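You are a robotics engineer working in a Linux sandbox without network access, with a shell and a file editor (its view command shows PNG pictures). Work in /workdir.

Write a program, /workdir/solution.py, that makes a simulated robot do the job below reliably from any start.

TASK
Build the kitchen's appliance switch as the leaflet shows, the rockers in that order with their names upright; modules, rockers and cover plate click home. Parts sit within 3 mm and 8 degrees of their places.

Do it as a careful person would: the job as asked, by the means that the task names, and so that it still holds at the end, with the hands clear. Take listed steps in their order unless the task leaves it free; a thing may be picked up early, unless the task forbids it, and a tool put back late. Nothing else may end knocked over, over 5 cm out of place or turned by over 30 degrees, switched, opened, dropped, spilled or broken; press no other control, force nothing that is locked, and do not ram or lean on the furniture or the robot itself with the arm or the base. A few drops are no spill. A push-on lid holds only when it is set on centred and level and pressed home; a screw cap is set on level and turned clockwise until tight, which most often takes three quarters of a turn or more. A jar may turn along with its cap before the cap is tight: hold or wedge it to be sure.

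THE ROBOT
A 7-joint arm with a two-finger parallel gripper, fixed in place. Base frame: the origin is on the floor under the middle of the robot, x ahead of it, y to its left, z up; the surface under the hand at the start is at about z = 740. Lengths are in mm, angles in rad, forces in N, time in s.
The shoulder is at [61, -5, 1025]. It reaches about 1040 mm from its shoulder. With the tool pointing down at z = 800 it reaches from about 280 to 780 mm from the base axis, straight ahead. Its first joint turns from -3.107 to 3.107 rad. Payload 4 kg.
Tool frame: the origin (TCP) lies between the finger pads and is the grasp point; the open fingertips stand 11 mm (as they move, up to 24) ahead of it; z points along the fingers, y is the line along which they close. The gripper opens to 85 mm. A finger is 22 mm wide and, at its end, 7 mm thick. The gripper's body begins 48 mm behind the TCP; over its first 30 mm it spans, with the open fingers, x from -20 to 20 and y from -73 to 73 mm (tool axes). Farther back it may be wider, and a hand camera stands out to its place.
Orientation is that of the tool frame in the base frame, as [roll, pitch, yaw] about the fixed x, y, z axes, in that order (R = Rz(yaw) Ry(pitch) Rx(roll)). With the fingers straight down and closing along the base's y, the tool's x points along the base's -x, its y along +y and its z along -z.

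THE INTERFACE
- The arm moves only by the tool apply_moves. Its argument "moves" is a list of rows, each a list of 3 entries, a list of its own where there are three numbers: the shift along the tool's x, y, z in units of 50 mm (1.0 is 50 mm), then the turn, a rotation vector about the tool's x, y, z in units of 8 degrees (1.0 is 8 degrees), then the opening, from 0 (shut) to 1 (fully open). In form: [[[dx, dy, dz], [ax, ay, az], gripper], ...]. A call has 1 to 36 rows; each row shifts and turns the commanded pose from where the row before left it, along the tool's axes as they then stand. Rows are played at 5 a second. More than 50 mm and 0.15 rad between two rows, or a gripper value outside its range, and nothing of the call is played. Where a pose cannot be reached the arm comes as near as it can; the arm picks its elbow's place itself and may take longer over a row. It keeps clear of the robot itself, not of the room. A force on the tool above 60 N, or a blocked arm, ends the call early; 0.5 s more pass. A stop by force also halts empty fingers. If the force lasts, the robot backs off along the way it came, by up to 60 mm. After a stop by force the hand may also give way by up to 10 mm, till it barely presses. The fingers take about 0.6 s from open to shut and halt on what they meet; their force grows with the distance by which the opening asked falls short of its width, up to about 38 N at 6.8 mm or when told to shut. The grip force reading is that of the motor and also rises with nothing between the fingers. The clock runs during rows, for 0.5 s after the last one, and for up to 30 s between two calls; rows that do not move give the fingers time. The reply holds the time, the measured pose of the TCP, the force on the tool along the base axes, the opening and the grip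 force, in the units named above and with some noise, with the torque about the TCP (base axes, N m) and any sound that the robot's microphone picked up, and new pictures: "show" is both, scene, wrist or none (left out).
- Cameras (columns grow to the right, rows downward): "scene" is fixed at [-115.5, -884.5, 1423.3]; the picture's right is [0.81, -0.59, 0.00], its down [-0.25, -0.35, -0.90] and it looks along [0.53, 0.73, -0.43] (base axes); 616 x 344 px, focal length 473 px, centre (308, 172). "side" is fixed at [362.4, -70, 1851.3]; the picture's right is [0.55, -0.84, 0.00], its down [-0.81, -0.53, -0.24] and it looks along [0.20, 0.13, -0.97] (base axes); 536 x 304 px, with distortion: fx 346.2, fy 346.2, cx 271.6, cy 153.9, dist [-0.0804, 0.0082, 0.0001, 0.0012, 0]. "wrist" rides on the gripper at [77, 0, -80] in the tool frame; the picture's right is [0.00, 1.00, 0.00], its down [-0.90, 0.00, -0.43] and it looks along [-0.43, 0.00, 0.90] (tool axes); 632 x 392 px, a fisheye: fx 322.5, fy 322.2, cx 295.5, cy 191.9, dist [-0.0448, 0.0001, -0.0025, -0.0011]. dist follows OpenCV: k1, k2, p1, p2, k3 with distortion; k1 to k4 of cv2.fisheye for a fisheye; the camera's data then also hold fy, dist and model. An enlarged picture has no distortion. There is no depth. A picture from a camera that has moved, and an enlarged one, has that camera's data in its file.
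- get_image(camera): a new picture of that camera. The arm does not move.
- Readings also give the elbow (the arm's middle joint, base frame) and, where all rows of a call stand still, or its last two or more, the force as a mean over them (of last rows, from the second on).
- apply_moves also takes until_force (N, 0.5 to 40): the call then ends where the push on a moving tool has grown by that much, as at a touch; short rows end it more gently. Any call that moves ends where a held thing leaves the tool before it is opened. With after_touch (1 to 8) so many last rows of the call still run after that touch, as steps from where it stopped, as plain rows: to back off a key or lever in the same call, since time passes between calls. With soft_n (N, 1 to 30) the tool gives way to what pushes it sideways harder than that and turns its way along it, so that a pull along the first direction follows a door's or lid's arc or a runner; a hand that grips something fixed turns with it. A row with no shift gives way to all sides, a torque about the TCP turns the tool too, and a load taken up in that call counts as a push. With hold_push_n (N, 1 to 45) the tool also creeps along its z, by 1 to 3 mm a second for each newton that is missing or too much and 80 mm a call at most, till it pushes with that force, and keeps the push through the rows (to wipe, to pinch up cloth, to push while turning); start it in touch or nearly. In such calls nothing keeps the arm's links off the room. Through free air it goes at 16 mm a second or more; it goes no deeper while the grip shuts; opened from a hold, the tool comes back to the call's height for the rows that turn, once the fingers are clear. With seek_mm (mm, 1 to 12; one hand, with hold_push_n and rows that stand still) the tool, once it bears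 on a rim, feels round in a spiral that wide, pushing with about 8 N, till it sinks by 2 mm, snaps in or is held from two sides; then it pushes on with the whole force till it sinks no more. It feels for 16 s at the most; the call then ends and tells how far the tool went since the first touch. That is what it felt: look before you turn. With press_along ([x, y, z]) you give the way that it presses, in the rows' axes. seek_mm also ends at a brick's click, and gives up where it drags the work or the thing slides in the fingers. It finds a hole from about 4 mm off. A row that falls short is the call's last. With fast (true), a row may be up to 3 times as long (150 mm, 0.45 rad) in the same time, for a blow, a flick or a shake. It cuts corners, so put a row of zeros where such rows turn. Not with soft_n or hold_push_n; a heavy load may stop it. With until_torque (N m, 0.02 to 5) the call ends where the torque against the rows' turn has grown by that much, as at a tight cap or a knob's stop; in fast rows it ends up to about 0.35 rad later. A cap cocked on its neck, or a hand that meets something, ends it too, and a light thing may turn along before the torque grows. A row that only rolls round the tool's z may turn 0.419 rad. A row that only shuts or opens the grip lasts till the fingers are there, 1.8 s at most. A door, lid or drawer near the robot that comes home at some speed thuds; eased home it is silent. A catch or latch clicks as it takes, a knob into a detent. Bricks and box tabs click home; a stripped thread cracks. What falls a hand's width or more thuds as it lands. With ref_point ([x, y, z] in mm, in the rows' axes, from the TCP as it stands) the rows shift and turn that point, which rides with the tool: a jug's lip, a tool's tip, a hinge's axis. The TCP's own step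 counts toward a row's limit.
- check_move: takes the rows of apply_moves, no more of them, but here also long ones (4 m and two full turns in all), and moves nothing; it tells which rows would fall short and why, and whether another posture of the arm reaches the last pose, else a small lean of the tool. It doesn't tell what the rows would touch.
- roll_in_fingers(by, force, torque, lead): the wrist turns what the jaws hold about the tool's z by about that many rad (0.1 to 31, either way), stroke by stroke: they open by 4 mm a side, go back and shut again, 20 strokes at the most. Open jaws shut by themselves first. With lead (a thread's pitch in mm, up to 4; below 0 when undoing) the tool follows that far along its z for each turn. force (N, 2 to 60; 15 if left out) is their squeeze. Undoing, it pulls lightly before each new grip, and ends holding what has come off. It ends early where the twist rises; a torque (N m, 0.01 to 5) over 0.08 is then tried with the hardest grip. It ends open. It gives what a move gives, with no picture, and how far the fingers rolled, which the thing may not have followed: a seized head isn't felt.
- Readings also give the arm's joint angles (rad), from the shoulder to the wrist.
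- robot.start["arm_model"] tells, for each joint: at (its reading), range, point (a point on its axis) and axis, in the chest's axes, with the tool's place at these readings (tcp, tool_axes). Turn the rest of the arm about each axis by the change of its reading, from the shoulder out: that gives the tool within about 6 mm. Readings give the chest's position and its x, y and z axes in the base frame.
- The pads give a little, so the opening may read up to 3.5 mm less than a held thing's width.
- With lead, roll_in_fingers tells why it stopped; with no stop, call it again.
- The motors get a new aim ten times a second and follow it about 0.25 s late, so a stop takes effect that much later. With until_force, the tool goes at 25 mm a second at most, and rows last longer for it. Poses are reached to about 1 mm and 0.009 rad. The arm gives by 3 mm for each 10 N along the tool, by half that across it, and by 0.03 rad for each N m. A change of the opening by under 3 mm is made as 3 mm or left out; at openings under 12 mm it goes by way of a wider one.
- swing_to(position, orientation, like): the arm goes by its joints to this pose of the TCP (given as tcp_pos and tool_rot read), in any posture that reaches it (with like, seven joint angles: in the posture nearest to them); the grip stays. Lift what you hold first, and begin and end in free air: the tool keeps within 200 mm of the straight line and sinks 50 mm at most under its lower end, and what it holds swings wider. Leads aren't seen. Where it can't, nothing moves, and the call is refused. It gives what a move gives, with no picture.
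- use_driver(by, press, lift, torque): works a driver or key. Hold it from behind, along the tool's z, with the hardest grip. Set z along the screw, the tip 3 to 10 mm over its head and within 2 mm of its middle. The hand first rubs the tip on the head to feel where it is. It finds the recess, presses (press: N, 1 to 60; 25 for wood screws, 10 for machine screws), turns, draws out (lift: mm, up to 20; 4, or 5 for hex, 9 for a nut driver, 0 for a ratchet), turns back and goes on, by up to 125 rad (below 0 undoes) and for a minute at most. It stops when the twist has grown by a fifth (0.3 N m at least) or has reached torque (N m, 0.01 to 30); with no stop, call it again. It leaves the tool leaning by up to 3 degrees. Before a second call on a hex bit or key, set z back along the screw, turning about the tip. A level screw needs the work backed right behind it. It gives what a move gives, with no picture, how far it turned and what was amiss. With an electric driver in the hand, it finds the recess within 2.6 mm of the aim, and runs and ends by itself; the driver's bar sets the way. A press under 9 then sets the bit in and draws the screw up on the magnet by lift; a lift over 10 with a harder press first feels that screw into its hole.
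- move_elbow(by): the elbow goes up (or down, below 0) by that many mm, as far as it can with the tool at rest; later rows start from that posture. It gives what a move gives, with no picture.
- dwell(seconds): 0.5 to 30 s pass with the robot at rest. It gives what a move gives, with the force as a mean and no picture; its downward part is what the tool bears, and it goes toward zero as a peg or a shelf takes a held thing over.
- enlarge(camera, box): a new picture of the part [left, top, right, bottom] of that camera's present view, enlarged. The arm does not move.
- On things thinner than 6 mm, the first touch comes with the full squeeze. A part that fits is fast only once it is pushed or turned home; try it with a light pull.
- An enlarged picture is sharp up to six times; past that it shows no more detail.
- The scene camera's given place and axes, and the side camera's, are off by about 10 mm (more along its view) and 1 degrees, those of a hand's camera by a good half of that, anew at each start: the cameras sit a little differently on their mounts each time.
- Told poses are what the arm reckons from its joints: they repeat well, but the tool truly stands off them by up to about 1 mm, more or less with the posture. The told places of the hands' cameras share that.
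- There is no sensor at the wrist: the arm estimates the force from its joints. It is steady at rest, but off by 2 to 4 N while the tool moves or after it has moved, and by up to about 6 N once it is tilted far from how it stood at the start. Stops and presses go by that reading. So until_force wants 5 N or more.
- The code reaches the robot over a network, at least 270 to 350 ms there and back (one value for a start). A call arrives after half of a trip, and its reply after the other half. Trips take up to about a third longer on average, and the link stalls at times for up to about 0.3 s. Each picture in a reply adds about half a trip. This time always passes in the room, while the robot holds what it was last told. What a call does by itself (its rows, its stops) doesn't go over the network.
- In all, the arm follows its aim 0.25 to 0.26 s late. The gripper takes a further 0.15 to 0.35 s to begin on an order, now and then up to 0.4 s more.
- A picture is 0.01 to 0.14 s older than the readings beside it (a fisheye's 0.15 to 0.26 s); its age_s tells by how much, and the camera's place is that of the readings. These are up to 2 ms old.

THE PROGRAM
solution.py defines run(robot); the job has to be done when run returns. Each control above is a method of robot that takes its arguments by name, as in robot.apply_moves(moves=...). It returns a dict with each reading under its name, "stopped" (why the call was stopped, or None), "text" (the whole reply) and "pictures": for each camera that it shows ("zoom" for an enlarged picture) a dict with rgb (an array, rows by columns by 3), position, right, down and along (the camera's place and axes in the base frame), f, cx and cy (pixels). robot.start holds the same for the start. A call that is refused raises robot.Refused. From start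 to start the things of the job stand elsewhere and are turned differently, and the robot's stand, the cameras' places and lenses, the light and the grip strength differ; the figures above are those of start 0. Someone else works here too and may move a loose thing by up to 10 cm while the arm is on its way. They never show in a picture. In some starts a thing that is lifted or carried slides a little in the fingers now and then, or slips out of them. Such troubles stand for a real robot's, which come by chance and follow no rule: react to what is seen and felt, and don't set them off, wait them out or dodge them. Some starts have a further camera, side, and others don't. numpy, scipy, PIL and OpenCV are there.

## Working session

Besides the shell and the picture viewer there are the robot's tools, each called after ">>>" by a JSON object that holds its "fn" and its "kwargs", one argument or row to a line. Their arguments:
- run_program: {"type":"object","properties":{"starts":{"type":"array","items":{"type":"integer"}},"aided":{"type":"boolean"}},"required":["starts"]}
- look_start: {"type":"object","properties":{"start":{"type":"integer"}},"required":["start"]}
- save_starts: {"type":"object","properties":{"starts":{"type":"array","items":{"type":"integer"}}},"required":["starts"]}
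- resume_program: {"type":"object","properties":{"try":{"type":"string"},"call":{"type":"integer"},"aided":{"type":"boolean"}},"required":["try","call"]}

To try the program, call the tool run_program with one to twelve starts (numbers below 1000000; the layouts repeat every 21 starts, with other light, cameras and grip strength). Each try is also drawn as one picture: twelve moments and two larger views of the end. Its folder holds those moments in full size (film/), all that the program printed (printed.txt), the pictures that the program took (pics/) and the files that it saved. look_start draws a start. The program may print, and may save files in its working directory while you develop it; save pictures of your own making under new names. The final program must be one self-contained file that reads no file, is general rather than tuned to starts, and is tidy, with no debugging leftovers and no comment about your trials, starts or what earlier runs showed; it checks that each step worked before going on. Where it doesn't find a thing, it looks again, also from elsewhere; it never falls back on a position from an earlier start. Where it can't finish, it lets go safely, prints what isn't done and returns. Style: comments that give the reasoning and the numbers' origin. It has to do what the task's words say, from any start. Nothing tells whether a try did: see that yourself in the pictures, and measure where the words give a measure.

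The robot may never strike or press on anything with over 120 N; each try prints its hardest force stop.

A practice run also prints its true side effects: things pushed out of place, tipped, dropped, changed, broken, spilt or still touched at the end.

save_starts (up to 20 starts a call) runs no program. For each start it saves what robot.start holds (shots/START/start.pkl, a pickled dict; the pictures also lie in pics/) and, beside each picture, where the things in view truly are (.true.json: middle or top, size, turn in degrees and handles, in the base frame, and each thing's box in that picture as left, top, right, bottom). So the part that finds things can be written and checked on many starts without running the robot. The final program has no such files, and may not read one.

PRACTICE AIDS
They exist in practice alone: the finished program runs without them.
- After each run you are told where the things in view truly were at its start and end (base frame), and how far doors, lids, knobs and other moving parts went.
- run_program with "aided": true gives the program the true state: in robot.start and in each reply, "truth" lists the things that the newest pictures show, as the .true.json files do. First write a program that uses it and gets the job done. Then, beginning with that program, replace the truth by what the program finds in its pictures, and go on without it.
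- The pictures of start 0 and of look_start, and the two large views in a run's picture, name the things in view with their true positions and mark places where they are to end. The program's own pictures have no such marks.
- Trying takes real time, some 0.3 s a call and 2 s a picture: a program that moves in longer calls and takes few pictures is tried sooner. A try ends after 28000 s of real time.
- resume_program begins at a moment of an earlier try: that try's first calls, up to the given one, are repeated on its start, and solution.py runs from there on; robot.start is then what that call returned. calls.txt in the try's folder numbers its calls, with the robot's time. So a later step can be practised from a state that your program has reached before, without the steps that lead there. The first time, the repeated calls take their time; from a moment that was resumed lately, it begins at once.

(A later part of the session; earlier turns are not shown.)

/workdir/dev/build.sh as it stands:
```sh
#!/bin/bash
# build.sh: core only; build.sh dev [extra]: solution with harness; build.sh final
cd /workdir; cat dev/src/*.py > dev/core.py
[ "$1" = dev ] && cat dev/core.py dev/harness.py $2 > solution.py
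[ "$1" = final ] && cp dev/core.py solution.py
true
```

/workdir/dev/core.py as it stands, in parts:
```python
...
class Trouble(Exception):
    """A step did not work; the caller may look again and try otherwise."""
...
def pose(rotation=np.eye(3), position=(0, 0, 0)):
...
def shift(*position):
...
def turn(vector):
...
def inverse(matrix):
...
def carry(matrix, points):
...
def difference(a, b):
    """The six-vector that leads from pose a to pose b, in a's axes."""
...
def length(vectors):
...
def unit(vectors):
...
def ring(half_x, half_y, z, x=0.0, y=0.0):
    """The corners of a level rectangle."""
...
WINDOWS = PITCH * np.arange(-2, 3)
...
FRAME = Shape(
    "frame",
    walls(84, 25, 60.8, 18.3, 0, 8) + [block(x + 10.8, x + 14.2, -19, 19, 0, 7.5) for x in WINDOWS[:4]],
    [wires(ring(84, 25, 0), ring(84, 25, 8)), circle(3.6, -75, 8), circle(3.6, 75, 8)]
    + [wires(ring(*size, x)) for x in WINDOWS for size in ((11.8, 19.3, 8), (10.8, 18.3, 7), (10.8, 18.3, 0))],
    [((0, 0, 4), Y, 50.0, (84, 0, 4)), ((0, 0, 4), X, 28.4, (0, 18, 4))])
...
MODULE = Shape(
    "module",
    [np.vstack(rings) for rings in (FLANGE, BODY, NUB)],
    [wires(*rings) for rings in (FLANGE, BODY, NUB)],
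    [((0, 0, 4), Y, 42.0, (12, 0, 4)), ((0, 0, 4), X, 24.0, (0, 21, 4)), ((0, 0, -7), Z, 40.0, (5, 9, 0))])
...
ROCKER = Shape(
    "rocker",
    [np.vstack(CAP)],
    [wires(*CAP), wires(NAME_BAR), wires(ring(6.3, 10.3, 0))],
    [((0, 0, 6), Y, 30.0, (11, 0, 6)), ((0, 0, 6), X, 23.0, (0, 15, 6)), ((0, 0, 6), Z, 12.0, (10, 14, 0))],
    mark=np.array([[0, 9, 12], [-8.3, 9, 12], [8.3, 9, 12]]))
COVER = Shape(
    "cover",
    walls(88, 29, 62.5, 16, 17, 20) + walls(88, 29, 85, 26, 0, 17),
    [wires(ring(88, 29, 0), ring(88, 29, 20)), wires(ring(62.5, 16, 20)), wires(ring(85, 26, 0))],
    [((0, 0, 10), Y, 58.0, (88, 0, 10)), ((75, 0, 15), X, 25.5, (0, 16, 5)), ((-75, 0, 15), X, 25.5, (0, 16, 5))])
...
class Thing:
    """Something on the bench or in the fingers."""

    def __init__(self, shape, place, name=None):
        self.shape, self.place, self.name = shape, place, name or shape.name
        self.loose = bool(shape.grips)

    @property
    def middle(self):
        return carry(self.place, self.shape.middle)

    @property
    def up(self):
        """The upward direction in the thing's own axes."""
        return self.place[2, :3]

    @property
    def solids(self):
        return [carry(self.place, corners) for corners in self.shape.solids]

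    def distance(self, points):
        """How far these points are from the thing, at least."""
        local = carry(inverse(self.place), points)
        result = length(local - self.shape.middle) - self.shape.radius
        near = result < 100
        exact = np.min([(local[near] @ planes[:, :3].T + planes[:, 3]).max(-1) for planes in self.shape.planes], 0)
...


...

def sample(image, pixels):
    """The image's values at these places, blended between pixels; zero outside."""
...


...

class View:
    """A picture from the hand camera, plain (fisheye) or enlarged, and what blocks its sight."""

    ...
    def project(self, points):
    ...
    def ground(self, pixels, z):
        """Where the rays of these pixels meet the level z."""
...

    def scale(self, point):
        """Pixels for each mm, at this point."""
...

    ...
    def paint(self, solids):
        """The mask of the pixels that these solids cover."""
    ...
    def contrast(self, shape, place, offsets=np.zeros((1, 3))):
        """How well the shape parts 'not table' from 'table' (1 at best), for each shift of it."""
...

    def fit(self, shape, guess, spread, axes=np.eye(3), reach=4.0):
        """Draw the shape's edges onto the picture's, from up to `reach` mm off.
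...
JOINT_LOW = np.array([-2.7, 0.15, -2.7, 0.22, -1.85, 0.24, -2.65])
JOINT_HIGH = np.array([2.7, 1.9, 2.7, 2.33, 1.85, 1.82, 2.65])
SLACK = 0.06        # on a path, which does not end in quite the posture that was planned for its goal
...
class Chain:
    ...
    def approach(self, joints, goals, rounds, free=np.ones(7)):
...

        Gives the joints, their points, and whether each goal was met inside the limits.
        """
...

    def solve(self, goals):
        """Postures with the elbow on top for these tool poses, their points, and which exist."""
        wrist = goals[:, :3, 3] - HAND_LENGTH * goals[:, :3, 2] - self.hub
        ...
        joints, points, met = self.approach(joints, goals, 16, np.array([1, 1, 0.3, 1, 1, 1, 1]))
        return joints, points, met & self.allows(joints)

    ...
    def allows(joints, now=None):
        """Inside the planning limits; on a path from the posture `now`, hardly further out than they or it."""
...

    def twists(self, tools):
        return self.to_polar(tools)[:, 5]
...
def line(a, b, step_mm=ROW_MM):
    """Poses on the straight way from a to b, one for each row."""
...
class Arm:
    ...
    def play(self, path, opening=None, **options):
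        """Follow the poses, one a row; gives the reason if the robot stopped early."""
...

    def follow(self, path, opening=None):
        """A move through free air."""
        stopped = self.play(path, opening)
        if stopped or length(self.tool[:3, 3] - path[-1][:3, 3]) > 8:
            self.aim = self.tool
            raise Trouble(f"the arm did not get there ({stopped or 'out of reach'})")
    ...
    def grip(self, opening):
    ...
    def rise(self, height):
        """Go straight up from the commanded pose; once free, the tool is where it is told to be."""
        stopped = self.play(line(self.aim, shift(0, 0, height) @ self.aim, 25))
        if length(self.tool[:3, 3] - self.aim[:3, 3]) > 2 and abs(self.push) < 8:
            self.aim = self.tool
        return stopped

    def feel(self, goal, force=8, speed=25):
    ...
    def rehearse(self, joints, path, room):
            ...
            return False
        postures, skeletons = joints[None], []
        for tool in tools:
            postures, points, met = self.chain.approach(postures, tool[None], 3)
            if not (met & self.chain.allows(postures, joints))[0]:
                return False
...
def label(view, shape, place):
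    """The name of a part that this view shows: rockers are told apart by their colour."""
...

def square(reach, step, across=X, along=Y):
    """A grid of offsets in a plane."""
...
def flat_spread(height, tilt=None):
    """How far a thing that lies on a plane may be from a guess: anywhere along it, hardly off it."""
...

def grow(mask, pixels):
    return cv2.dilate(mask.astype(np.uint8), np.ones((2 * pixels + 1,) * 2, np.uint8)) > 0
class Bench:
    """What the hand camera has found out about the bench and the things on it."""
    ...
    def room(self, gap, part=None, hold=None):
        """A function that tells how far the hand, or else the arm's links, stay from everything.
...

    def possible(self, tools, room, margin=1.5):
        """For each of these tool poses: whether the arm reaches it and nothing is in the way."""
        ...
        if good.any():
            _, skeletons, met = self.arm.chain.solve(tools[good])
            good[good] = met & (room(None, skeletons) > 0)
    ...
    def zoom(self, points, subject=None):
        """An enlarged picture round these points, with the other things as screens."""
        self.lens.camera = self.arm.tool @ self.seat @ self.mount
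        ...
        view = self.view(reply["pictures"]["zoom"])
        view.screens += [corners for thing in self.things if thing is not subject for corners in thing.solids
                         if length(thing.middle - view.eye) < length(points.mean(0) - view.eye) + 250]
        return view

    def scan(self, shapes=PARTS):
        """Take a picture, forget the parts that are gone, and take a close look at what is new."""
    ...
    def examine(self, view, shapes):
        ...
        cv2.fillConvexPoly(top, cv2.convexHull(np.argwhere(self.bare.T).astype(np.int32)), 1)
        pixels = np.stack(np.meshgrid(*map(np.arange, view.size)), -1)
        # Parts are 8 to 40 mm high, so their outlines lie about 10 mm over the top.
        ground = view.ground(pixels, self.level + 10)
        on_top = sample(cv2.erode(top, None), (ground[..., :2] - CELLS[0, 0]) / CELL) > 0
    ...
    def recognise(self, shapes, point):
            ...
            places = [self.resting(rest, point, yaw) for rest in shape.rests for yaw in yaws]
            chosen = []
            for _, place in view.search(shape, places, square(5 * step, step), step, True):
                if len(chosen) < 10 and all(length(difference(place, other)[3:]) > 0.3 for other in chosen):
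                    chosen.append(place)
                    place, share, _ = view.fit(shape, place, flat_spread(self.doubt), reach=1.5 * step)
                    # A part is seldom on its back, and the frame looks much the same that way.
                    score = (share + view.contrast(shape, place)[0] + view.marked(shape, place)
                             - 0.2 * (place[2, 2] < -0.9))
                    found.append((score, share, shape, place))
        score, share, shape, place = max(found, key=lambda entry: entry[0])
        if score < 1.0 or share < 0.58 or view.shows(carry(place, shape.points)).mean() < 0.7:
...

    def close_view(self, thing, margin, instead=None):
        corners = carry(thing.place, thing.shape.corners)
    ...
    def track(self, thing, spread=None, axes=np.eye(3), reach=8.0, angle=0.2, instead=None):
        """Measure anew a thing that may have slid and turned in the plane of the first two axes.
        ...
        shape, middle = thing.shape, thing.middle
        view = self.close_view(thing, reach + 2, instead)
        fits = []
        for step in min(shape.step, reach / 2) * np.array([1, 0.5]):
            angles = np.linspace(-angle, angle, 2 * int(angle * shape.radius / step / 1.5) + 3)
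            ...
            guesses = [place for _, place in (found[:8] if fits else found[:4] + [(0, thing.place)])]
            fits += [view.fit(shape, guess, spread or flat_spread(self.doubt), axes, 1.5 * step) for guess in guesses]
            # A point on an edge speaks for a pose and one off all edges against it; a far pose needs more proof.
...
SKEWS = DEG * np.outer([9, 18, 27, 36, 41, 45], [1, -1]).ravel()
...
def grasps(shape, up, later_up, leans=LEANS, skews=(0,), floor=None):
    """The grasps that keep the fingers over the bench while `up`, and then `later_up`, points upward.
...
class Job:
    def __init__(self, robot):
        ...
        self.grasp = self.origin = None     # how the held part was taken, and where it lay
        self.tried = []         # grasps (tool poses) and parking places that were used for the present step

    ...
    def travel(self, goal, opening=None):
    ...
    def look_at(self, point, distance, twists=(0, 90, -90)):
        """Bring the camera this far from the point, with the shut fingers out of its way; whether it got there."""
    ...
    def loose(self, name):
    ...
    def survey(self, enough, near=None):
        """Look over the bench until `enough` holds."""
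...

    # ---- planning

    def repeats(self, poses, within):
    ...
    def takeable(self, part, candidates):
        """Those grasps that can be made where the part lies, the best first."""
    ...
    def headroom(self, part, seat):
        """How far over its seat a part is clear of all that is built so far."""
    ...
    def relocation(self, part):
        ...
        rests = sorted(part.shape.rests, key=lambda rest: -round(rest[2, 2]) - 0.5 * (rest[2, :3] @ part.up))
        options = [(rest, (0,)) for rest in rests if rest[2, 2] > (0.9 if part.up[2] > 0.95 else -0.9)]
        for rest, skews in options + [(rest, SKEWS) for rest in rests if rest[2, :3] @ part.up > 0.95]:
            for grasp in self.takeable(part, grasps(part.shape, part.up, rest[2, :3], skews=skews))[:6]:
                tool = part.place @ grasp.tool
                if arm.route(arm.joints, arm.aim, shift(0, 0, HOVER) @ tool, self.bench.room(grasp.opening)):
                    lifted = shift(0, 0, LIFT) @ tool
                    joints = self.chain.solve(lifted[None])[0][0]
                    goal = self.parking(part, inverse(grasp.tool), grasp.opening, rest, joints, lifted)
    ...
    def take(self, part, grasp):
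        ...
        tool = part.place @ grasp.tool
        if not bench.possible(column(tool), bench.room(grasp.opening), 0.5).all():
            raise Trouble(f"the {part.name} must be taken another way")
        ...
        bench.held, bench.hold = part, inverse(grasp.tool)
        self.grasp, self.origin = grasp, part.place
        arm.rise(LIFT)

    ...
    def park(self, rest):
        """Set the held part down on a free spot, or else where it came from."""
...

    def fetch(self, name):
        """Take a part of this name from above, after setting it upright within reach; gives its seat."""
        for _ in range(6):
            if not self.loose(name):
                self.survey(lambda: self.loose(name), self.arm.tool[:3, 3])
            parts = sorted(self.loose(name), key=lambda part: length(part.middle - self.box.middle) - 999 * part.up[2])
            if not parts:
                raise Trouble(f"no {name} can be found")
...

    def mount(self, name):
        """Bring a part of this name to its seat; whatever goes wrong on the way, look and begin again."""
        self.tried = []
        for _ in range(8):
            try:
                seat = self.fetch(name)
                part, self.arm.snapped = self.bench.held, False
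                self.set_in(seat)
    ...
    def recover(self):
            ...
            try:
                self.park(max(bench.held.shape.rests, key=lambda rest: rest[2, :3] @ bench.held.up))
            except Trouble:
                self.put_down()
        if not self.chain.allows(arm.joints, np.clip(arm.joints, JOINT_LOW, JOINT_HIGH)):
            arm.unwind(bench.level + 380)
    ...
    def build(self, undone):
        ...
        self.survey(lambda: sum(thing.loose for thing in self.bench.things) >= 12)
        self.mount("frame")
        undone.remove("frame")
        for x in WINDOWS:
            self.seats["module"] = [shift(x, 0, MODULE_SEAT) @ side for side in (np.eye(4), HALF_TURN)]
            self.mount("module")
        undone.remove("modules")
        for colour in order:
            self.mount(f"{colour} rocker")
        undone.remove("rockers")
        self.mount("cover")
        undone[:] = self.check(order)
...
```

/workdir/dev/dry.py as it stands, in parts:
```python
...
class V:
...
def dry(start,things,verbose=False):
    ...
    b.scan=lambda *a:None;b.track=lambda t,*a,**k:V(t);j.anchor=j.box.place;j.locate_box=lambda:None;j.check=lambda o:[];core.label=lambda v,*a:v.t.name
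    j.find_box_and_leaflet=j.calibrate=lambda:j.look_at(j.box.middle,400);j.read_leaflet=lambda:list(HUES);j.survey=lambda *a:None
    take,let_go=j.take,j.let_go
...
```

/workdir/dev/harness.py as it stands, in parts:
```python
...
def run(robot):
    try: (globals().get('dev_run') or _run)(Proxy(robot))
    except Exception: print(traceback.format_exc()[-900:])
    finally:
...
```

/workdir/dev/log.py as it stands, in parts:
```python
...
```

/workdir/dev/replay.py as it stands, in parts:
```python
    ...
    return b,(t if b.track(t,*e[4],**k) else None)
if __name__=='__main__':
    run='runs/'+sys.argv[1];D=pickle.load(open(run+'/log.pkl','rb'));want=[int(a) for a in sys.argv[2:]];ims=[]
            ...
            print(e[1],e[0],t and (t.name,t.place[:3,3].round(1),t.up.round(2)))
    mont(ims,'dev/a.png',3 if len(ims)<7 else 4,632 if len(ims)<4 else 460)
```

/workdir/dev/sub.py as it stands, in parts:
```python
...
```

```bash
cd /workdir && cat > dev/t_slip.py <<'E'
import pickle,sys,glob;sys.path.insert(0,'dev')
from replay import *
def T(r): return pose(Rotation.from_euler('xyz',r['tool_rot']).as_matrix(),r['tcp_pos'])
for run in sys.argv[1:]:
    D=pickle.load(open(f'runs/{run}/log.pkl','rb'));L=D['log'];held=None;n=0;tt=0
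    box=D['world']['things'][0][2];lost=None
    for i,e in enumerate(L):
        if e[0]=='track' and e[2]['held'] is None and e[6] is not None: last=(e[3],e[6])
        if e[0]=='recognise' and lost and e[5] and e[5][0]==lost[0] and length(e[5][2][:2,3]-lost[1][:2])<130: print(f'       found {e[1]} d={length(e[5][2][:2,3]-lost[1][:2]):.0f} up={e[5][2][2,:3].round().astype(int)}');lost=None
        if e[0]=='call' and e[2]=='apply_moves':
            r=e[4]
            if len(e[3]['moves'])==1 and e[3]['moves'][0][2]==0 and r['finger_gap']>8 and not np.any(e[3]['moves'][0][0]): held=(last,T(r),r['time_s'],r['finger_gap'],r['finger_force']);n+=1
            elif held and (r['finger_gap']<8 or 'left the tool' in (r['stopped'] or '')):
                t=T(r);p=carry(inverse(box),t[:3,3]);print(run[2:3]+run[9:],e[1],f'#{n}',held[0][0],f'lean {np.degrees(np.arccos(-held[1][2,2])):.0f} gap {held[3]} F {held[4]} dt {r["time_s"]-held[2]:.1f} moved {length(t[:2,3]-held[1][:2,3]):.0f} up {t[2,3]-held[1][2,3]:.0f} box {p[:2].round()}',len(e[3]['moves']),(r['stopped'] or '')[11:17]);lost=(held[0][0],t[:3,3]);tt+=r['time_s']-held[2];held=None
            elif held and e[3]['moves'][-1][2]>0: tt+=r['time_s']-held[2];held=None
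    print('  ==',run,'grasps',n,'held s',round(tt))
E
python3 dev/t_slip.py 010_start0 011_start{1,2,3} 012_start{4,26,6,28} 013_start{27,8,9,10,11,12}
```

```text
00 144 #5 module lean 44 gap 42.2 F 37.2 dt 4.0 moved 12 up 78 box [-234.  -17.] 19 row 5:
       found 148 d=86 up=[1 0 0]
  == 010_start0 grasps 23 held s 413
  == 011_start1 grasps 25 held s 347
  == 011_start2 grasps 21 held s 299
13 173 #8 module lean 44 gap 42.0 F 46.8 dt 4.3 moved 7 up 78 box [-176. -136.] 18 row 5:
       found 177 d=34 up=[1 0 0]
  == 011_start3 grasps 26 held s 369
24 245 #11 module lean 44 gap 42.1 F 46.5 dt 3.7 moved 18 up 75 box [-374. -138.] 19 row 5:
       found 288 d=85 up=[ 0  0 -1]
  == 012_start4 grasps 25 held s 353
  == 012_start26 grasps 19 held s 257
  == 012_start6 grasps 11 held s 153
  == 012_start28 grasps 23 held s 329
327 247 #11 module lean 0 gap 42.1 F 38.7 dt 4.2 moved 212 up 86 box [ 27. -28.] 12 row 11
  == 013_start27 grasps 25 held s 359
38 306 #15 module lean 0 gap 42.1 F 48.7 dt 4.7 moved 251 up 87 box [55. 24.] 14 row 13
38 346 #17 module lean 44 gap 42.1 F 48.4 dt 12.5 moved 25 up 42 box [-177.   83.] 2 row 1:
       found 352 d=21 up=[0 0 1]
  == 013_start8 grasps 25 held s 333
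39 57 #1 frame lean 0 gap 50.1 F 40.5 dt 4.1 moved 197 up 70 box [-181.  -56.] 20 row 12
       found 64 d=22 up=[0 0 1]
  == 013_start9 grasps 22 held s 304
310 236 #11 module lean 1 gap 42.1 F 42.6 dt 3.3 moved 143 up 68 box [ -40. -111.] 13 row 7:
       found 239 d=36 up=[-1  0  0]
310 441 #22 cover lean 35 gap 58.0 F 42.7 dt 4.1 moved 172 up 25 box [305. -32.] 8 row 5:
       found 446 d=96 up=[0 0 1]
  == 013_start10 grasps 24 held s 314
311 74 #2 module lean 0 gap 42.2 F 47.1 dt 3.9 moved 168 up 27 box [-154. -260.] 5 row 5:
       found 80 d=87 up=[1 0 0]
311 247 #12 module lean 1 gap 42.2 F 46.4 dt 3.9 moved 184 up 80 box [  33. -119.] 15 row 10
       found 250 d=90 up=[-1  0  0]
311 338 #17 module lean 35 gap 39.9 F 46.8 dt 8.2 moved 414 up 29 box [-143. -208.] 2 row 1:
       found 351 d=7 up=[-1  0  0]
311 360 #18 module lean 35 gap 42.2 F 46.5 dt 4.5 moved 4 up 77 box [-154. -194.] 18 row 5:
       found 367 d=70 up=[0 1 0]
311 518 #26 rocker lean 0 gap 30.0 F 46.4 dt 4.2 moved 133 up 63 box [ 123. -111.] 22 row 12
       found 521 d=7 up=[0 0 1]
311 529 #27 rocker lean 0 gap 30.0 F 47.0 dt 5.7 moved 136 up 92 box [50.  0.] 20 row 20
       found 532 d=106 up=[0 0 1]
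  == 013_start11 grasps 29 held s 364
312 128 #5 module lean 45 gap 42.0 F 40.5 dt 7.6 moved 56 up 39 box [ -54. -133.] 20 row 20
       found 131 d=91 up=[1 0 0]
312 141 #6 module lean 0 gap 42.0 F 40.6 dt 3.6 moved 1 up 25 box [-135. -164.] 10 row 1:
       found 144 d=4 up=[1 0 0]
  == 013_start12 grasps 26 held s 362
```

```bash
cd /workdir && python3 dev/log.py 013_start27 246 300 "recog|PRINT|survey|> |reach" | cut -c1-150; python3 dev/log.py 013_start27 292 298 | cut -c1-200; python3 dev/log.py 013_start8 305 330 "recog|PRINT|survey" | cut -c1-150;python3 dev/log.py 013_start11 528 533 "recog|PRINT|survey|mv" | cut -c1-150
```

```text
246 476 > set_in []
247 479 PRINT Trying again: the arm did not get there (stopped in row 11: the held thing left the tool; the commanded pose is now the measured one).
247 479 > recover []
250 481 recognise [module,rocker] [451.0,42.0] -> module [454.4,34.1,752.4,0.3,-86.2,93.4] 0.74 3.44
250 481 scan 9 -> 10 3.66
250 481 > take [module]
252 488 scan 10 -> 10 0.21
257 498 > park []
266 515 > take [module]
269 520 scan 10 -> 10 0.24
274 529 > set_in []
282 545 > press [module]
287 555 > mount [module]
287 555 > take [module]
289 564 scan 9 -> 9 0.19
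294 574 > park []
297 582 PRINT Trying again: the arm did not get there (out of reach).
297 582 > recover []
298 583 > park []
292 571 mv 9 {until_force: 8} tcp [935.2,410.9,762.5] F [-0.1,-2.5,0.5] gap 57.5 0.0   q [0.58,1.6,0.26,0.23,0.54,0.48,-0.89]
293 573 mv 1  tcp [935.5,411.4,763.5] F [-0.1,-1.3,2.0] gap 40.5 38.4  
294 574 mv 1  tcp [935.9,413.6,798.0] F [0.6,-1.2,2.4] gap 40.5 38.3  
294 574 > park []
295 579 mv 12  tcp [513.3,244.0,782.0] F [-0.5,-1.6,-1.9] gap 40.0 37.1   q [1.48,1.21,0.77,1.67,0.41,0.72,-2.07]
296 581 move_elbow 0 {by: 200} tcp [513.5,244.2,782.1] F [0.7,-3.2,-1.9] gap 40.0 37.2  
297 582 mv 1  tcp [513.7,244.8,768.3] F [0.8,-2.5,-2.1] gap 40.0 37.8  
297 582 PRINT Trying again: the arm did not get there (out of reach).
297 582 > recover []
298 583 mv 2  tcp [513.3,244.0,798.5] F [-0.8,-2.0,-0.6] gap 40.0 37.5  
298 583 > park []
306 576 PRINT Trying again: the arm did not get there (stopped in row 13: the held thing left the tool; the commanded pose is now the measured one).
309 577 recognise [module,rocker] [460.0,-116.0] -> None None 0.37 3.69
309 577 > survey []
321 606 recognise [module,rocker] [442.0,-119.0] -> module [437.9,-123.3,751.0,0.1,-86.3,45.7] 0.77 3.46
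528 973 mv 1  tcp [533.0,10.7,792.0] F [0.1,-0.1,-0.1] gap 30.0 46.7  
529 977 mv 20  tcp [650.2,81.0,858.5] F [-1.3,0.2,0.7] gap 0.0 33.6 thud stopped in row 20: the held thing left the tool; the commanded pose is now th
529 977 PRINT Trying again: the arm did not get there (stopped in row 20: the held thing left the tool; the commanded pose is now the measured one).
530 979 mv 2  tcp [650.0,80.9,888.7] F [-2.3,-0.2,-0.9] gap 0.0 33.7  
532 979 recognise [module,rocker] [558.0,133.0] -> yellow rocker [557.9,133.3,741.3,0.1,0.0,72.6] 0.94 3.47
533 986 mv 10  tcp [557.4,133.6,826.4] F [-1.3,1.6,0.3] gap 44.5 0.0   q [0.04,0.76,-0.38,1.55,0.33,0.9,0.75]
```

```bash
cd /workdir && python3 - <<'E'
import sys;sys.path.insert(0,'dev')
from sub import *
# ---- arm
sub(A,'''        """Postures with the elbow on top for these tool poses, their points, and which exist."""''','''        """Postures with the elbow on top for these tool poses, their points, and which are inside the limits."""''')
sub(A,'def solve(self, goals):','def solve(self, goals, slack=0.0):')
s=open(A).read();i=s.index('        return joints, points, met & self.allows(joints)');k=s.index('    def twists(self')
s=s[:i]+'''        return joints, points, met & (self.excess(joints) < slack).all(1)

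    @staticmethod
    def excess(joints):
        """How far each joint is outside the planning limits."""
        return np.maximum(JOINT_LOW - joints, joints - JOINT_HIGH)

'''+s[k:]
open(A,'w').write(s)
sub(A,'''        postures, skeletons = joints[None], []
''','''        postures, skeletons, allowed = joints[None], [], np.maximum(self.chain.excess(joints), 0) + SLACK
''')
sub(A,'''            if not (met & self.chain.allows(postures, joints))[0]:''','''            if not met[0] or (self.chain.excess(postures) > allowed).any():''')
sub(A,'''        Gives the joints, their points, and whether each goal was met inside the limits.''','''        Gives the joints, their points, and whether each goal was met.''')
sub(A,'''    def follow(self, path, opening=None):
        """A move through free air."""
        stopped = self.play(path, opening)
        if stopped or length(self.tool[:3, 3] - path[-1][:3, 3]) > 8:
''','''    def off(self, goal):
        return length(self.tool[:3, 3] - goal[:3, 3])

    def settle(self):
        """Pressing moves the commanded pose by an unknown amount; a free tool at rest shows where it is."""
        if self.off(self.aim) > 2.5:
            self.play([self.aim] * 3)       # a stretched arm is slow to come to rest
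        if self.off(self.aim) > 2.5 and abs(self.push) < 8:
            self.aim = self.tool

    def follow(self, path, opening=None):
        """A move through free air."""
        stopped = self.play(path, opening)
        if not stopped:
            self.settle()
            if self.aim is not path[-1]:
                stopped = self.play(line(self.aim, path[-1]))
        if stopped or self.off(path[-1]) > 8:
''')
sub(A,'''        """Go straight up from the commanded pose; once free, the tool is where it is told to be."""
        stopped = self.play(line(self.aim, shift(0, 0, height) @ self.aim, 25))
        if length(self.tool[:3, 3] - self.aim[:3, 3]) > 2 and abs(self.push) < 8:
            self.aim = self.tool
        return stopped
''','''        self.play(line(self.aim, shift(0, 0, height) @ self.aim, 25))
        self.settle()
''')
# ---- shapes
sub(S,'''        self.loose = bool(shape.grips)
''','''        self.loose = bool(shape.grips)
        self.fallen = False     # it has not come to lie flat on the bench, but on or against something
''')
sub(S,'''    @property
    def solids(self):''','''    @property
    def rest(self):
        """That rest of its shape which is nearest to how it lies."""
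        return max(self.shape.rests, key=lambda rest: rest[2, :3] @ self.up)

    @property
    def solids(self):''')
# ---- view
sub(V,'''    def scale(self, point):''','''    @property
    def pixels(self):
        return np.stack(np.meshgrid(*map(np.arange, self.size)), -1)

    def borrow(self, other, image, z):
        """An image that belongs to another view, as it would look in this one if all lay at the level z."""
        return sample(image, other.project(self.ground(self.pixels, z)))

    def changes(self, earlier, z):
        """For each pixel, from -1 where it looks as in an earlier view from this pose to 1 where it does not."""
        then = self.borrow(earlier, earlier.root, z)
        then *= np.median(self.root / np.maximum(then, 1), (0, 1))      # the exposure may differ
        # The two poses may differ by 1 mm, so a pixel may look like any of its neighbours.
        near = np.ones((5, 5), np.uint8)
        excess = np.maximum(self.root - cv2.dilate(then, near), cv2.erode(then, near) - self.root).max(-1)
        return np.clip((excess - 0.5) / 0.3, -1, np.where(cv2.erode(then, near).min(-1) > 1, self.foreign, -1))

    def scale(self, point):''')
# ---- bench
sub(B,'''    def possible(self, tools, room, margin=1.5):''','''    def possible(self, tools, room, margin=1.5, slack=0.0):''')
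sub(B,'self.arm.chain.solve(tools[good])','self.arm.chain.solve(tools[good], slack)')
sub(B,'''        """An enlarged picture round these points, with the other things as screens."""''','''        """An enlarged picture round these points; what is near and not under the subject may hide it."""''')
sub(B,'''        view.screens += [corners for thing in self.things if thing is not subject for corners in thing.solids
                         if length(thing.middle - view.eye) < length(points.mean(0) - view.eye) + 250]
''','''        floor = np.vstack(subject.solids)[:, 2].min() + 3 if subject else self.level
        view.screens += [corners for thing in self.things if thing is not subject for corners in thing.solids
                         if corners[:, 2].max() > floor
                         and length(thing.middle - view.eye) < length(points.mean(0) - view.eye) + 250]
''')
sub(B,'''        pixels = np.stack(np.meshgrid(*map(np.arange, view.size)), -1)
''','')
sub(B,'ground = view.ground(pixels, self.level + 10)','ground = view.ground(view.pixels, self.level + 10)')
sub(B,'''    def close_view(self''','''    def find_fallen(self, shape, earlier, now):
        """A part of this shape that lies, however tilted, where two views from one pose differ; or None."""
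        height = self.level + 40        # half way up what has been built
        changes = now.changes(earlier, height)
        blots = ndimage.binary_opening(ndimage.binary_closing(changes > 0, iterations=4), iterations=3)
        labels, count = ndimage.label(blots & ~grow(now.paint(now.fingers), 4))
        sizes = np.bincount(labels.ravel())[1:]
        for index in np.argsort(-sizes)[:3]:
            centre, sides, _ = cv2.minAreaRect(np.float32(now.ground(now.pixels[labels == index + 1], height)[:, :2]))
            if max(sides) > 0.6 * shape.radius:
                point = np.r_[centre, height]
                view = self.zoom(point + ring(shape.radius, shape.radius, 0) * 1.5)
                view.screens, view.foreign = view.fingers, view.borrow(now, changes, height)
                place, share = view.search_all_round(shape, point)
                if share > 0.55 and view.contrast(shape, place)[0] > 0.3:
                    part = Thing(shape, place, label(view, shape, place))
                    part.fallen = True
                    return part
        return None

    def close_view(self''')
sub(B,'''            fits += [view.fit(shape, guess, spread or flat_spread(self.doubt), axes, 1.5 * step) for guess in guesses]''','''            fits += [view.fit(shape, guess, spread, axes, 1.5 * step) for guess in guesses]''')
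sub(B,'''        view = self.close_view(thing, reach + 2, instead)
''','''        view = self.close_view(thing, reach + 2, instead)
        spread = spread or (ANY_WAY if thing.fallen else flat_spread(self.doubt))
''')
sub(V,'''    def fit(self, shape, guess''','''    def search_all_round(self, shape, point):
        """The pose of a thing near this point that may be tilted in any way, and its share of edge points that fit.

        Many poses are scored coarsely; the best are shaken, less and less, and scored more finely.
        """
        random, ray = np.random.default_rng(0), unit(point - self.eye)
        places = [shift(point) @ turn(random.normal(0, [0.35, 0.35, 0])) @ turn(random.uniform(0, 2 * np.pi) * Z)
                  @ pose(rest[:3, :3]) @ shift(-shape.middle) for rest in shape.rests for _ in range(400)]
        for step, shake in ((shape.radius / 6, 0.15), (shape.radius / 12, 0.08), (shape.step, 0.04), (shape.step / 2, 0)):
            best = distinct(self.search(shape, places, square(2 * step, step), step, True), 20, 0.25)
            places = best + [shift(carry(place, shape.middle) + ray * random.normal(0, 120 * shake))
                             @ turn(random.normal(0, shake, 3)) @ pose(place[:3, :3]) @ shift(-shape.middle)
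                             for place in best for _ in range(25)]
        fits = [self.fit(shape, place, ANY_WAY, reach=1.5 * shape.step)[:2] for place in best]
        return max(fits, key=lambda fit: fit[1] + self.contrast(shape, fit[0])[0] + self.marked(shape, fit[0]))

    def fit(self, shape, guess''')
sub(V,'''class View:
''','''def distinct(scored, count, angle):
    """The first so many poses of a list of (score, pose) that are turned from each other by this angle."""
    chosen = []
    for _, place in scored:
        if all(np.trace(place[:3, :3].T @ other[:3, :3]) < 1 + 2 * np.cos(angle) for other in chosen):
            chosen.append(place)
        if len(chosen) == count:
            break
    return chosen


class View:
''')
s=open(B).read();i=s.index('def square(');k=s.index('def grow(')
moved=s[i:k];open(B,'w').write(s[:i]+s[k:])
sub(V,'def distinct(',moved+'def distinct(')
sub(V,'''def sample(image''','''ANY_WAY = [10, 10, 10, 0.1, 0.1, 0.2]      # how far a thing that need not lie flat may be from a guess


def sample(image''')
sub(B,'''            chosen = []
            for _, place in view.search(shape, places, square(5 * step, step), step, True):
                if len(chosen) < 10 and all(length(difference(place, other)[3:]) > 0.3 for other in chosen):
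                    chosen.append(place)
                    place, share, _ = view.fit(shape, place, flat_spread(self.doubt), reach=1.5 * step)
                    # A part is seldom on its back, and the frame looks much the same that way.
                    score = (share + view.contrast(shape, place)[0] + view.marked(shape, place)
                             - 0.2 * (place[2, 2] < -0.9))
                    found.append((score, share, shape, place))
''','''            for guess in distinct(view.search(shape, places, square(5 * step, step), step, True), 10, 0.3):
                place, share, _ = view.fit(shape, guess, flat_spread(self.doubt), reach=1.5 * step)
                # A part is seldom on its back, and the frame looks much the same that way.
                score = share + view.contrast(shape, place)[0] + view.marked(shape, place) - 0.2 * (place[2, 2] < -0.9)
                found.append((score, share, shape, place))
''')
# ---- job
sub(J,'''        self.tried = []         # grasps''','''        self.post = self.earlier = None     # a tool pose high over the box, and the view from it before this step
        self.tried = []         # grasps''')
sub(J,'''    # ---- planning
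''','''    def overview(self):
        """See the box and what is round it, each time from the same pose."""
        if self.post is not None:
            self.travel(self.post, 0)
        elif self.look_at(self.anchor[:3, 3], 360):
            self.post = self.arm.aim
        else:
            raise Trouble("the box cannot be seen from above")
        self.bench.scan()
        return self.bench.zoom(self.anchor[:3, 3] + ring(200, 200, 0))

    def search(self, name, shape, count):
        """Of this name there should be so many loose parts. One that is lacking may have fallen on the work."""
        near, bench = self.arm.tool[:3, 3], self.bench
        if len(self.loose(name)) < count:
            now = self.overview()
            part = bench.find_fallen(shape, self.earlier, now) if len(self.loose(name)) < count else None
            if part and all(length(part.middle - other.middle) > 15 for other in self.loose(name)):
                part.name = name
                bench.things.append(part)
                # From afar its height is known to a few mm only.
                if self.look_at(part.middle, 200, (90, -90, 0)):
                    bench.track(part)
        if not self.loose(name):
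            self.survey(lambda: self.loose(name), near)

    # ---- planning
''')
sub(J,'''        options = [(rest, (0,)) for rest in rests if rest[2, 2] > (0.9 if part.up[2] > 0.95 else -0.9)]
        for rest, skews in options + [(rest, SKEWS) for rest in rests if rest[2, :3] @ part.up > 0.95]:
            for grasp in self.takeable(part, grasps(part.shape, part.up, rest[2, :3], skews=skews))[:6]:
''','''        options = [(rest, (0,)) for rest in rests if rest[2, 2] > (0.9 if part.up[2] > 0.95 else -0.9)]
        # A tilted part is taken as if it lay on a sloping bench, on either of the sides that it lies between.
        ups = [rest[2, :3] for rest in rests if rest[2, :3] @ part.up > 0.5]
        for rest, skews in options + [(part.rest, (0,)), (part.rest, SKEWS)]:
            candidates = [grasp for up in ups for grasp in grasps(part.shape, up, rest[2, :3], skews=skews)]
            for grasp in self.takeable(part, candidates)[:6]:
''')
sub(J,'bench.room(grasp.opening), 0.5).all():','bench.room(grasp.opening), 0.5, SLACK).all():')
sub(J,'''        self.grasp, self.origin = grasp, part.place
''','''        self.grasp, self.origin, part.fallen = grasp, part.place, False
''')
sub(J,'''    def fetch(self, name):''','''    def fetch(self, name, shape, count):''')
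sub(J,'''            if not self.loose(name):
                self.survey(lambda: self.loose(name), self.arm.tool[:3, 3])
            parts = sorted(self.loose(name), key=lambda part: length(part.middle - self.box.middle) - 999 * part.up[2])
''','''            self.search(name, shape, count)
            parts = sorted(self.loose(name), key=lambda part: (not part.fallen, -round(part.up[2]),
                                                               length(part.middle - self.box.middle)))
''')
sub(J,'''    def mount(self, name):
        """Bring a part of this name to its seat; whatever goes wrong on the way, look and begin again."""
        self.tried = []
        for _ in range(8):
            try:
                seat = self.fetch(name)
''','''    def mount(self, name, shape, count=1):
        """Bring one of so many parts of this name to its seat; whatever goes wrong, look and begin again."""
        self.tried, self.earlier = [], None
        for _ in range(12):
            try:
                self.earlier = self.earlier or self.overview()
                seat = self.fetch(name, shape, count)
''')
sub(J,'self.park(max(bench.held.shape.rests, key=lambda rest: rest[2, :3] @ bench.held.up))','self.park(bench.held.rest)')
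sub(J,'''        if not self.chain.allows(arm.joints, np.clip(arm.joints, JOINT_LOW, JOINT_HIGH)):''','''        if self.chain.excess(arm.joints).max() > SLACK:''')
sub(J,'self.mount("frame")','self.mount("frame", FRAME)')
sub(J,'''        for x in WINDOWS:
''','''        for done, x in enumerate(WINDOWS):
''')
sub(J,'self.mount("module")','self.mount("module", MODULE, 5 - done)')
sub(J,'self.mount(f"{colour} rocker")','self.mount(f"{colour} rocker", ROCKER)')
sub(J,'self.mount("cover")','self.mount("cover", COVER)')
E
sed -i "s/j.survey=lambda \*a:None/j.survey=lambda *a:None;b.zoom=lambda *a:1/" dev/dry.py
cat >> dev/harness.py <<'E'
hook(Bench,'find_fallen',lambda b,a,k,r,pre,t:(say('fallen',a[0].name,r and p6(r.place),share_of(r and r.place),t),LOG.append(('fallen',CALL[0],pre,a[0].name,a[1].call,a[2].call,r and r.place.copy()))))
_view=Bench.view
def view(s,p): v=_view(s,p);v.call=CALL[0];return v
Bench.view=view
E
cat > dev/x_drop.py <<'E'

# dev: open the fingers once for each part, near or over the box
RNG=np.random.default_rng(1);DROPPED=set();_set_in=Job.set_in
def set_in(self,seat):
    key=len(BUILT);part=self.bench.held
    if key not in DROPPED:
        DROPPED.add(key)
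        rng=np.random.default_rng(key+int(abs(self.robot.start['joint angles'][0]*1e4+self.anchor[0,3]*100)))
        off=shift(rng.uniform(-90,90),rng.uniform(-50,50),self.headroom(part,seat)+5)@turn(rng.uniform(-.5,.5)*Z)
        try: self.travel(self.box.place@off@shift(0,0,seat[2,3])@pose(seat[:3,:3])@inverse(self.bench.hold))
        except Trouble: self.travel(self.box.place@shift(0,0,self.headroom(part,seat))@seat@inverse(self.bench.hold))
        self.arm.grip(self.grasp.opening);self.arm.rise(40);self.arm.grip(0)
        say('DROP',part.name,r1(off[:3,3]))
        raise Trouble('test drop of '+part.name)
    return _set_in(self,seat)
Job.set_in=set_in
_rng=builtins.range
_mount=Job.mount
def mount(self,*a):
    n=[0];rec=self.recover
    def r():
        n[0]+=1
        if n[0]>3: raise SystemError('stop')
        rec()
    self.recover=r
    try: _mount(self,*a)
    finally: del self.recover
Job.mount=mount
E
dev/build.sh; OMP_NUM_THREADS=1 python3 dev/dry.py 009_start{6,8} | cut -c1-200; dev/build.sh dev dev/x_drop.py
```

```text
6 ok sim 610 cpu 21 elbow 17 mod@723:20 mod@519:35 mod@702:45 mod@519:35 mod@685:35 mod@975:58s9z mod@502:35 gre@725:20 blu@908:58s41y
8 ok sim 586 cpu 18 elbow 16 mod@484:45 mod@713:20 mod@560:45 mod@553:45 mod@698:45 mod@556:35 cov@722:20
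```

>>> {"fn": "run_program", "kwargs": {
  "starts": [26,2]
}}

```text
start 26: the program ran to its end; ended at 317 s after 152 calls; force stops 0; side effects: none; picture: runs/014_start26/film.png
truly, at the start (base frame, mm): grid frame middle [501.0, 234.0, 744.0], turned -137.0 degrees; switch module middle [516.0, 359.0, 752.0], turned 90.0 degrees; switch module middle [451.0, 78.0, 752.0], turned -121.0 degrees; switch module middle [822.0, 353.0, 752.0], turned -26.0 degrees; switch module middle [735.0, 127.0, 752.0], turned 45.0 degrees; switch module middle [684.0, 384.0, 752.0], turned -88.0 degrees; red hob rocker middle [679.0, -83.0, 746.0], turned -149.0 degrees; orange oven rocker middle [688.0, -160.0, 746.0], turned -87.0 degrees; blue fridge rocker middle [712.0, -286.0, 746.0], turned 152.0 degrees; green washer rocker middle [705.0, 44.0, 746.0], turned 148.0 degrees; yellow hood rocker middle [592.0, -158.0, 746.0], turned -180.0 degrees; steel cover plate middle [413.0, -106.0, 750.0], turned 99.0 degrees
truly, at the end (base frame, mm): 
[57 129s] Trying again: test drop of frame.
[131 260s] Trying again: no frame can be reached.
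[139 280s] Trying again: no frame can be reached.
[152 307s] Trying again: the frame is no longer where it was.
[152 307s] onger where it was

During handling of the above exception, another exception occurred:

Traceback (most recent call last):
  File "solution.py", line 1770, in run
    try: (globals().get('dev_run') or _run)(Proxy(robot))
         ~~~~~~~~~~~~~~~~~~~~~~~~~~~~~~~~~~^^^^^^^^^^^^^^
  File "solution.py", line 1700, in run
    job.build(undone)
    ~~~~~~~~~^^^^^^^^
  File "solution.py", line 1684, in build
    self.mount("frame", FRAME)
    ~~~~~~~~~~^^^^^^^^^^^^^^^^
  File "solution.py", line 1805, in mount
    try: _mount(self,*a)
         ~~~~~~^^^^^^^^^
  File "solution.py", line 1740, in g
    r=f(self,*a,**k);after(self,a,k,r,pre,round(_time.process_time()-t,2));return r
  File "solution.py", line 1635, in mount
    self.recover()
    ~~~~~~~~~~~~^^
  File "solution.py", line 1802, in r
    if n[0]>3: raise SystemError('stop')
               ^^^^^^^^^^^^^^^^^^^^^^^^^
SystemError: stop

calls 152 t 306.9 cpu 103

start 2: the program ran to its end; ended at 294 s after 120 calls; force stops 0; side effects: none; picture: runs/014_start2/film.png
truly, at the start (base frame, mm): grid frame middle [95.0, -584.0, 744.0], turned 40.0 degrees; switch module middle [557.0, -602.0, 752.0], turned 28.0 degrees; switch module middle [416.0, -641.0, 752.0], turned 24.0 degrees; switch module middle [355.0, -576.0, 752.0], turned 40.0 degrees; switch module middle [535.0, -695.0, 752.0], turned 126.0 degrees; switch module middle [373.0, -510.0, 752.0], turned 21.0 degrees; red hob rocker middle [634.0, -137.0, 746.0], turned 173.0 degrees; orange oven rocker middle [457.0, -355.0, 746.0], turned -37.0 degrees; blue fridge rocker middle [613.0, -277.0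, 746.0], turned 112.0 degrees; green washer rocker middle [696.0, -31.0, 746.0], turned 132.0 degrees; yellow hood rocker middle [646.0, -333.0, 746.0], turned 152.0 degrees; steel cover plate middle [753.0, -450.0, 750.0], turned 129.0 degrees; appliance switch leaflet middle [309.0, -294.0, 873.0], turned 48.0 degrees
truly, at the end (base frame, mm): grid frame middle [472.0, -382.0, 751.0], turned 45.0 degrees; switch module middle [557.0, -602.0, 752.0], turned 28.0 degrees; switch module middle [416.0, -641.0, 752.0], turned 24.0 degrees; switch module middle [355.0, -576.0, 752.0], turned 40.0 degrees; switch module middle [535.0, -695.0, 752.0], turned 126.0 degrees; switch module middle [373.0, -510.0, 752.0], turned 21.0 degrees; red hob rocker middle [634.0, -137.0, 746.0], turned 173.0 degrees; orange oven rocker middle [456.0, -354.0, 746.0], turned -39.0 degrees; blue fridge rocker middle [613.0, -277.0, 746.0], turned 112.0 degrees; green washer rocker middle [696.0, -31.0, 746.0], turned 132.0 degrees; yellow hood rocker middle [646.0, -333.0, 746.0], turned 152.0 degrees; steel cover plate middle [753.0, -450.0, 750.0], turned 129.0 degrees; appliance switch leaflet middle [309.0, -294.0, 873.0], turned 48.0 degrees
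[54 136s] Trying again: test drop of frame.
[73 177s] Trying again: the frame is no longer where it was.
[99 231s] Trying again: the frame is no longer where it was.
[120 293s] Trying again: the frame is no longer where it was.
[120 293s] onger where it was

During handling of the above exception, another exception occurred:

Traceback (most recent call last):
  File "solution.py", line 1770, in run
    try: (globals().get('dev_run') or _run)(Proxy(robot))
         ~~~~~~~~~~~~~~~~~~~~~~~~~~~~~~~~~~^^^^^^^^^^^^^^
  File "solution.py", line 1700, in run
    job.build(undone)
    ~~~~~~~~~^^^^^^^^
  File "solution.py", line 1684, in build
    self.mount("frame", FRAME)
    ~~~~~~~~~~^^^^^^^^^^^^^^^^
  File "solution.py", line 1805, in mount
    try: _mount(self,*a)
         ~~~~~~^^^^^^^^^
  File "solution.py", line 1740, in g
    r=f(self,*a,**k);after(self,a,k,r,pre,round(_time.process_time()-t,2));return r
  File "solution.py", line 1635, in mount
    self.recover()
    ~~~~~~~~~~~~^^
  File "solution.py", line 1802, in r
    if n[0]>3: raise SystemError('stop')
               ^^^^^^^^^^^^^^^^^^^^^^^^^
SystemError: stop

calls 120 t 292.7 cpu 124
```

```bash
cd /workdir && sed -i 's/format_exc()\[-900:\]/format_exc()[-350:]/' dev/harness.py; sed -i "s/raise SystemError('stop')/raise KeyboardInterrupt from None/" dev/x_drop.py; sed -i 's/    except Exception: print(traceback/    except KeyboardInterrupt: print("stopped")\n    except Exception: print(traceback/' dev/harness.py; for r in 014_start26 014_start2; do python3 dev/log.py $r 50 160 "fallen|DROP|recog|track|reloc" | cut -c1-140 | head -14; done
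cat > dev/t_fall.py <<'E'
"""t_fall.py RUN[:call]... : replay find_fallen, draw"""
import pickle,sys,time;sys.path.insert(0,'dev')
from replay import *
def cases(a):
    run='runs/'+a.split(':')[0];D=pickle.load(open(run+'/log.pkl','rb'))
    es=[e for e in D['log'] if e[0]=='fallen']
    if ':' in a: es=[e for e in es if str(e[1]) in a.split(':')[1:]]
    return [(run,D,e) for e in es]
def setup(run,D,e):
    b=bench(run,D,e[5]+1,e[2]);vs=[]
    for n in e[4:6]:
        p=pic(run,n);v=b.view(p);v=View(p,b.mount,b.arm.tool,0);vs.append(v)
    return b,vs
if __name__=='__main__':
    ims=[]
    for a in sys.argv[1:]:
        for run,D,e in cases(a):
            b,(v0,v1)=setup(run,D,e);ch=v1.changes(v0,b.level+40)
            im=draw(v1,None,None,str(e[1]));cs,_=cv2.findContours(np.uint8(ch>0),cv2.RETR_LIST,1);cv2.drawContours(im,cs,-1,(255,0,255),1);ims.append(im)
            t0=time.time();t=b.find_fallen(SH[e[3]],v0,v1) if e[1]>e[5] else None
            if e[1]>e[5]: ims.append(draw(b.last,SH[e[3]],t and t.place));print(a,e[1],t and (t.place[:3,3].round(),t.up.round(2)),round(time.time()-t0,1))
    mont(ims,'dev/a.png',4,400)
E
python3 - <<'E'
import pickle
for r in('014_start26','014_start2'): print([e[1] for e in pickle.load(open(f'/workdir/runs/{r}/log.pkl','rb'))['log'] if e[0]=='fallen'])
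E
```

```text
57 129 DROP frame [77.4,-20.6,24.0]
63 133 fallen frame [522.4,-61.3,733.8,73.8,-49.9,-74.9] 0.83 7.87
65 146 track frame False moved [0.0,0.0,0.0] [0.0,0.0,0.0] 0.19 1.38
65 146 relocation frame None 0.47
65 146 relocation red rocker (cost,(0.14),w,30.0,lean,0) 0.41
68 152 track red rocker True moved [0.13,0.44,-0.06] [-0.0,0.1,-0.1] 0.97 0.43
73 161 track red rocker True moved [-0.51,-1.02,-1.58] [-0.3,0.4,-0.1] 0.9 0.31
75 164 track red rocker True moved [0.24,-0.29,-0.08] [0.1,0.0,0.1] 0.94 0.28
80 170 track red rocker True moved [0.92,0.34,0.77] [0.0,-0.0,-0.2] 0.94 0.51
80 170 relocation frame None 0.54
80 170 relocation yellow rocker (cost,(0.14),w,30.0,lean,0) 0.43
83 174 track yellow rocker True moved [-0.13,0.99,0.23] [0.0,0.1,0.3] 0.96 0.55
88 183 track yellow rocker True moved [-0.58,0.5,-1.0] [0.2,0.5,0.1] 0.92 0.35
90 188 track yellow rocker True moved [0.35,-0.15,0.11] [-0.1,0.1,-0.3] 0.96 0.31
54 136 DROP frame [0.9,34.9,24.0]
59 142 fallen frame None None 0.2
64 149 recognise [frame,cover] [474.0,-386.0] -> None None 0.53 4.04
65 149 recognise [module,rocker] [432.0,-427.0,750.0] -> None None 0.58 2.99
70 167 recognise [frame,cover] [474.0,-383.0] -> frame [473.1,-383.2,738.1,-0.0,-0.1,-134.3] 0.65 4.9
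70 167 relocation frame (cost,(0.93),w,28.4,lean,0) 0.35
73 176 track frame False moved [0.0,0.0,0.0] [0.0,0.0,0.0] 0.39 1.75
76 181 recognise [frame,cover] [473.0,-380.0] -> None None 0.54 4.68
77 181 recognise [module,rocker] [433.0,-442.0,750.0] -> None None 0.35 3.6
80 193 fallen frame None None 0.17
87 203 recognise [frame,cover] [474.0,-385.0] -> None None 0.54 4.41
88 203 recognise [module,rocker] [428.0,-422.0,750.0] -> None None 0.57 2.93
93 222 recognise [frame,cover] [474.0,-383.0] -> frame [473.0,-383.3,738.3,-0.0,-0.1,-134.3] 0.64 4.3
93 222 relocation frame (cost,(1.22),w,28.4,lean,20) 0.36
[63, 137, 145]
[59, 80, 106]
```

```bash
cd /workdir && python3 dev/t_fall.py 014_start26:63 014_start2:59:80
```

```text
014_start26:63 63 (array([522., -61., 734.]), array([0.76, 0.62, 0.18])) 6.8
```

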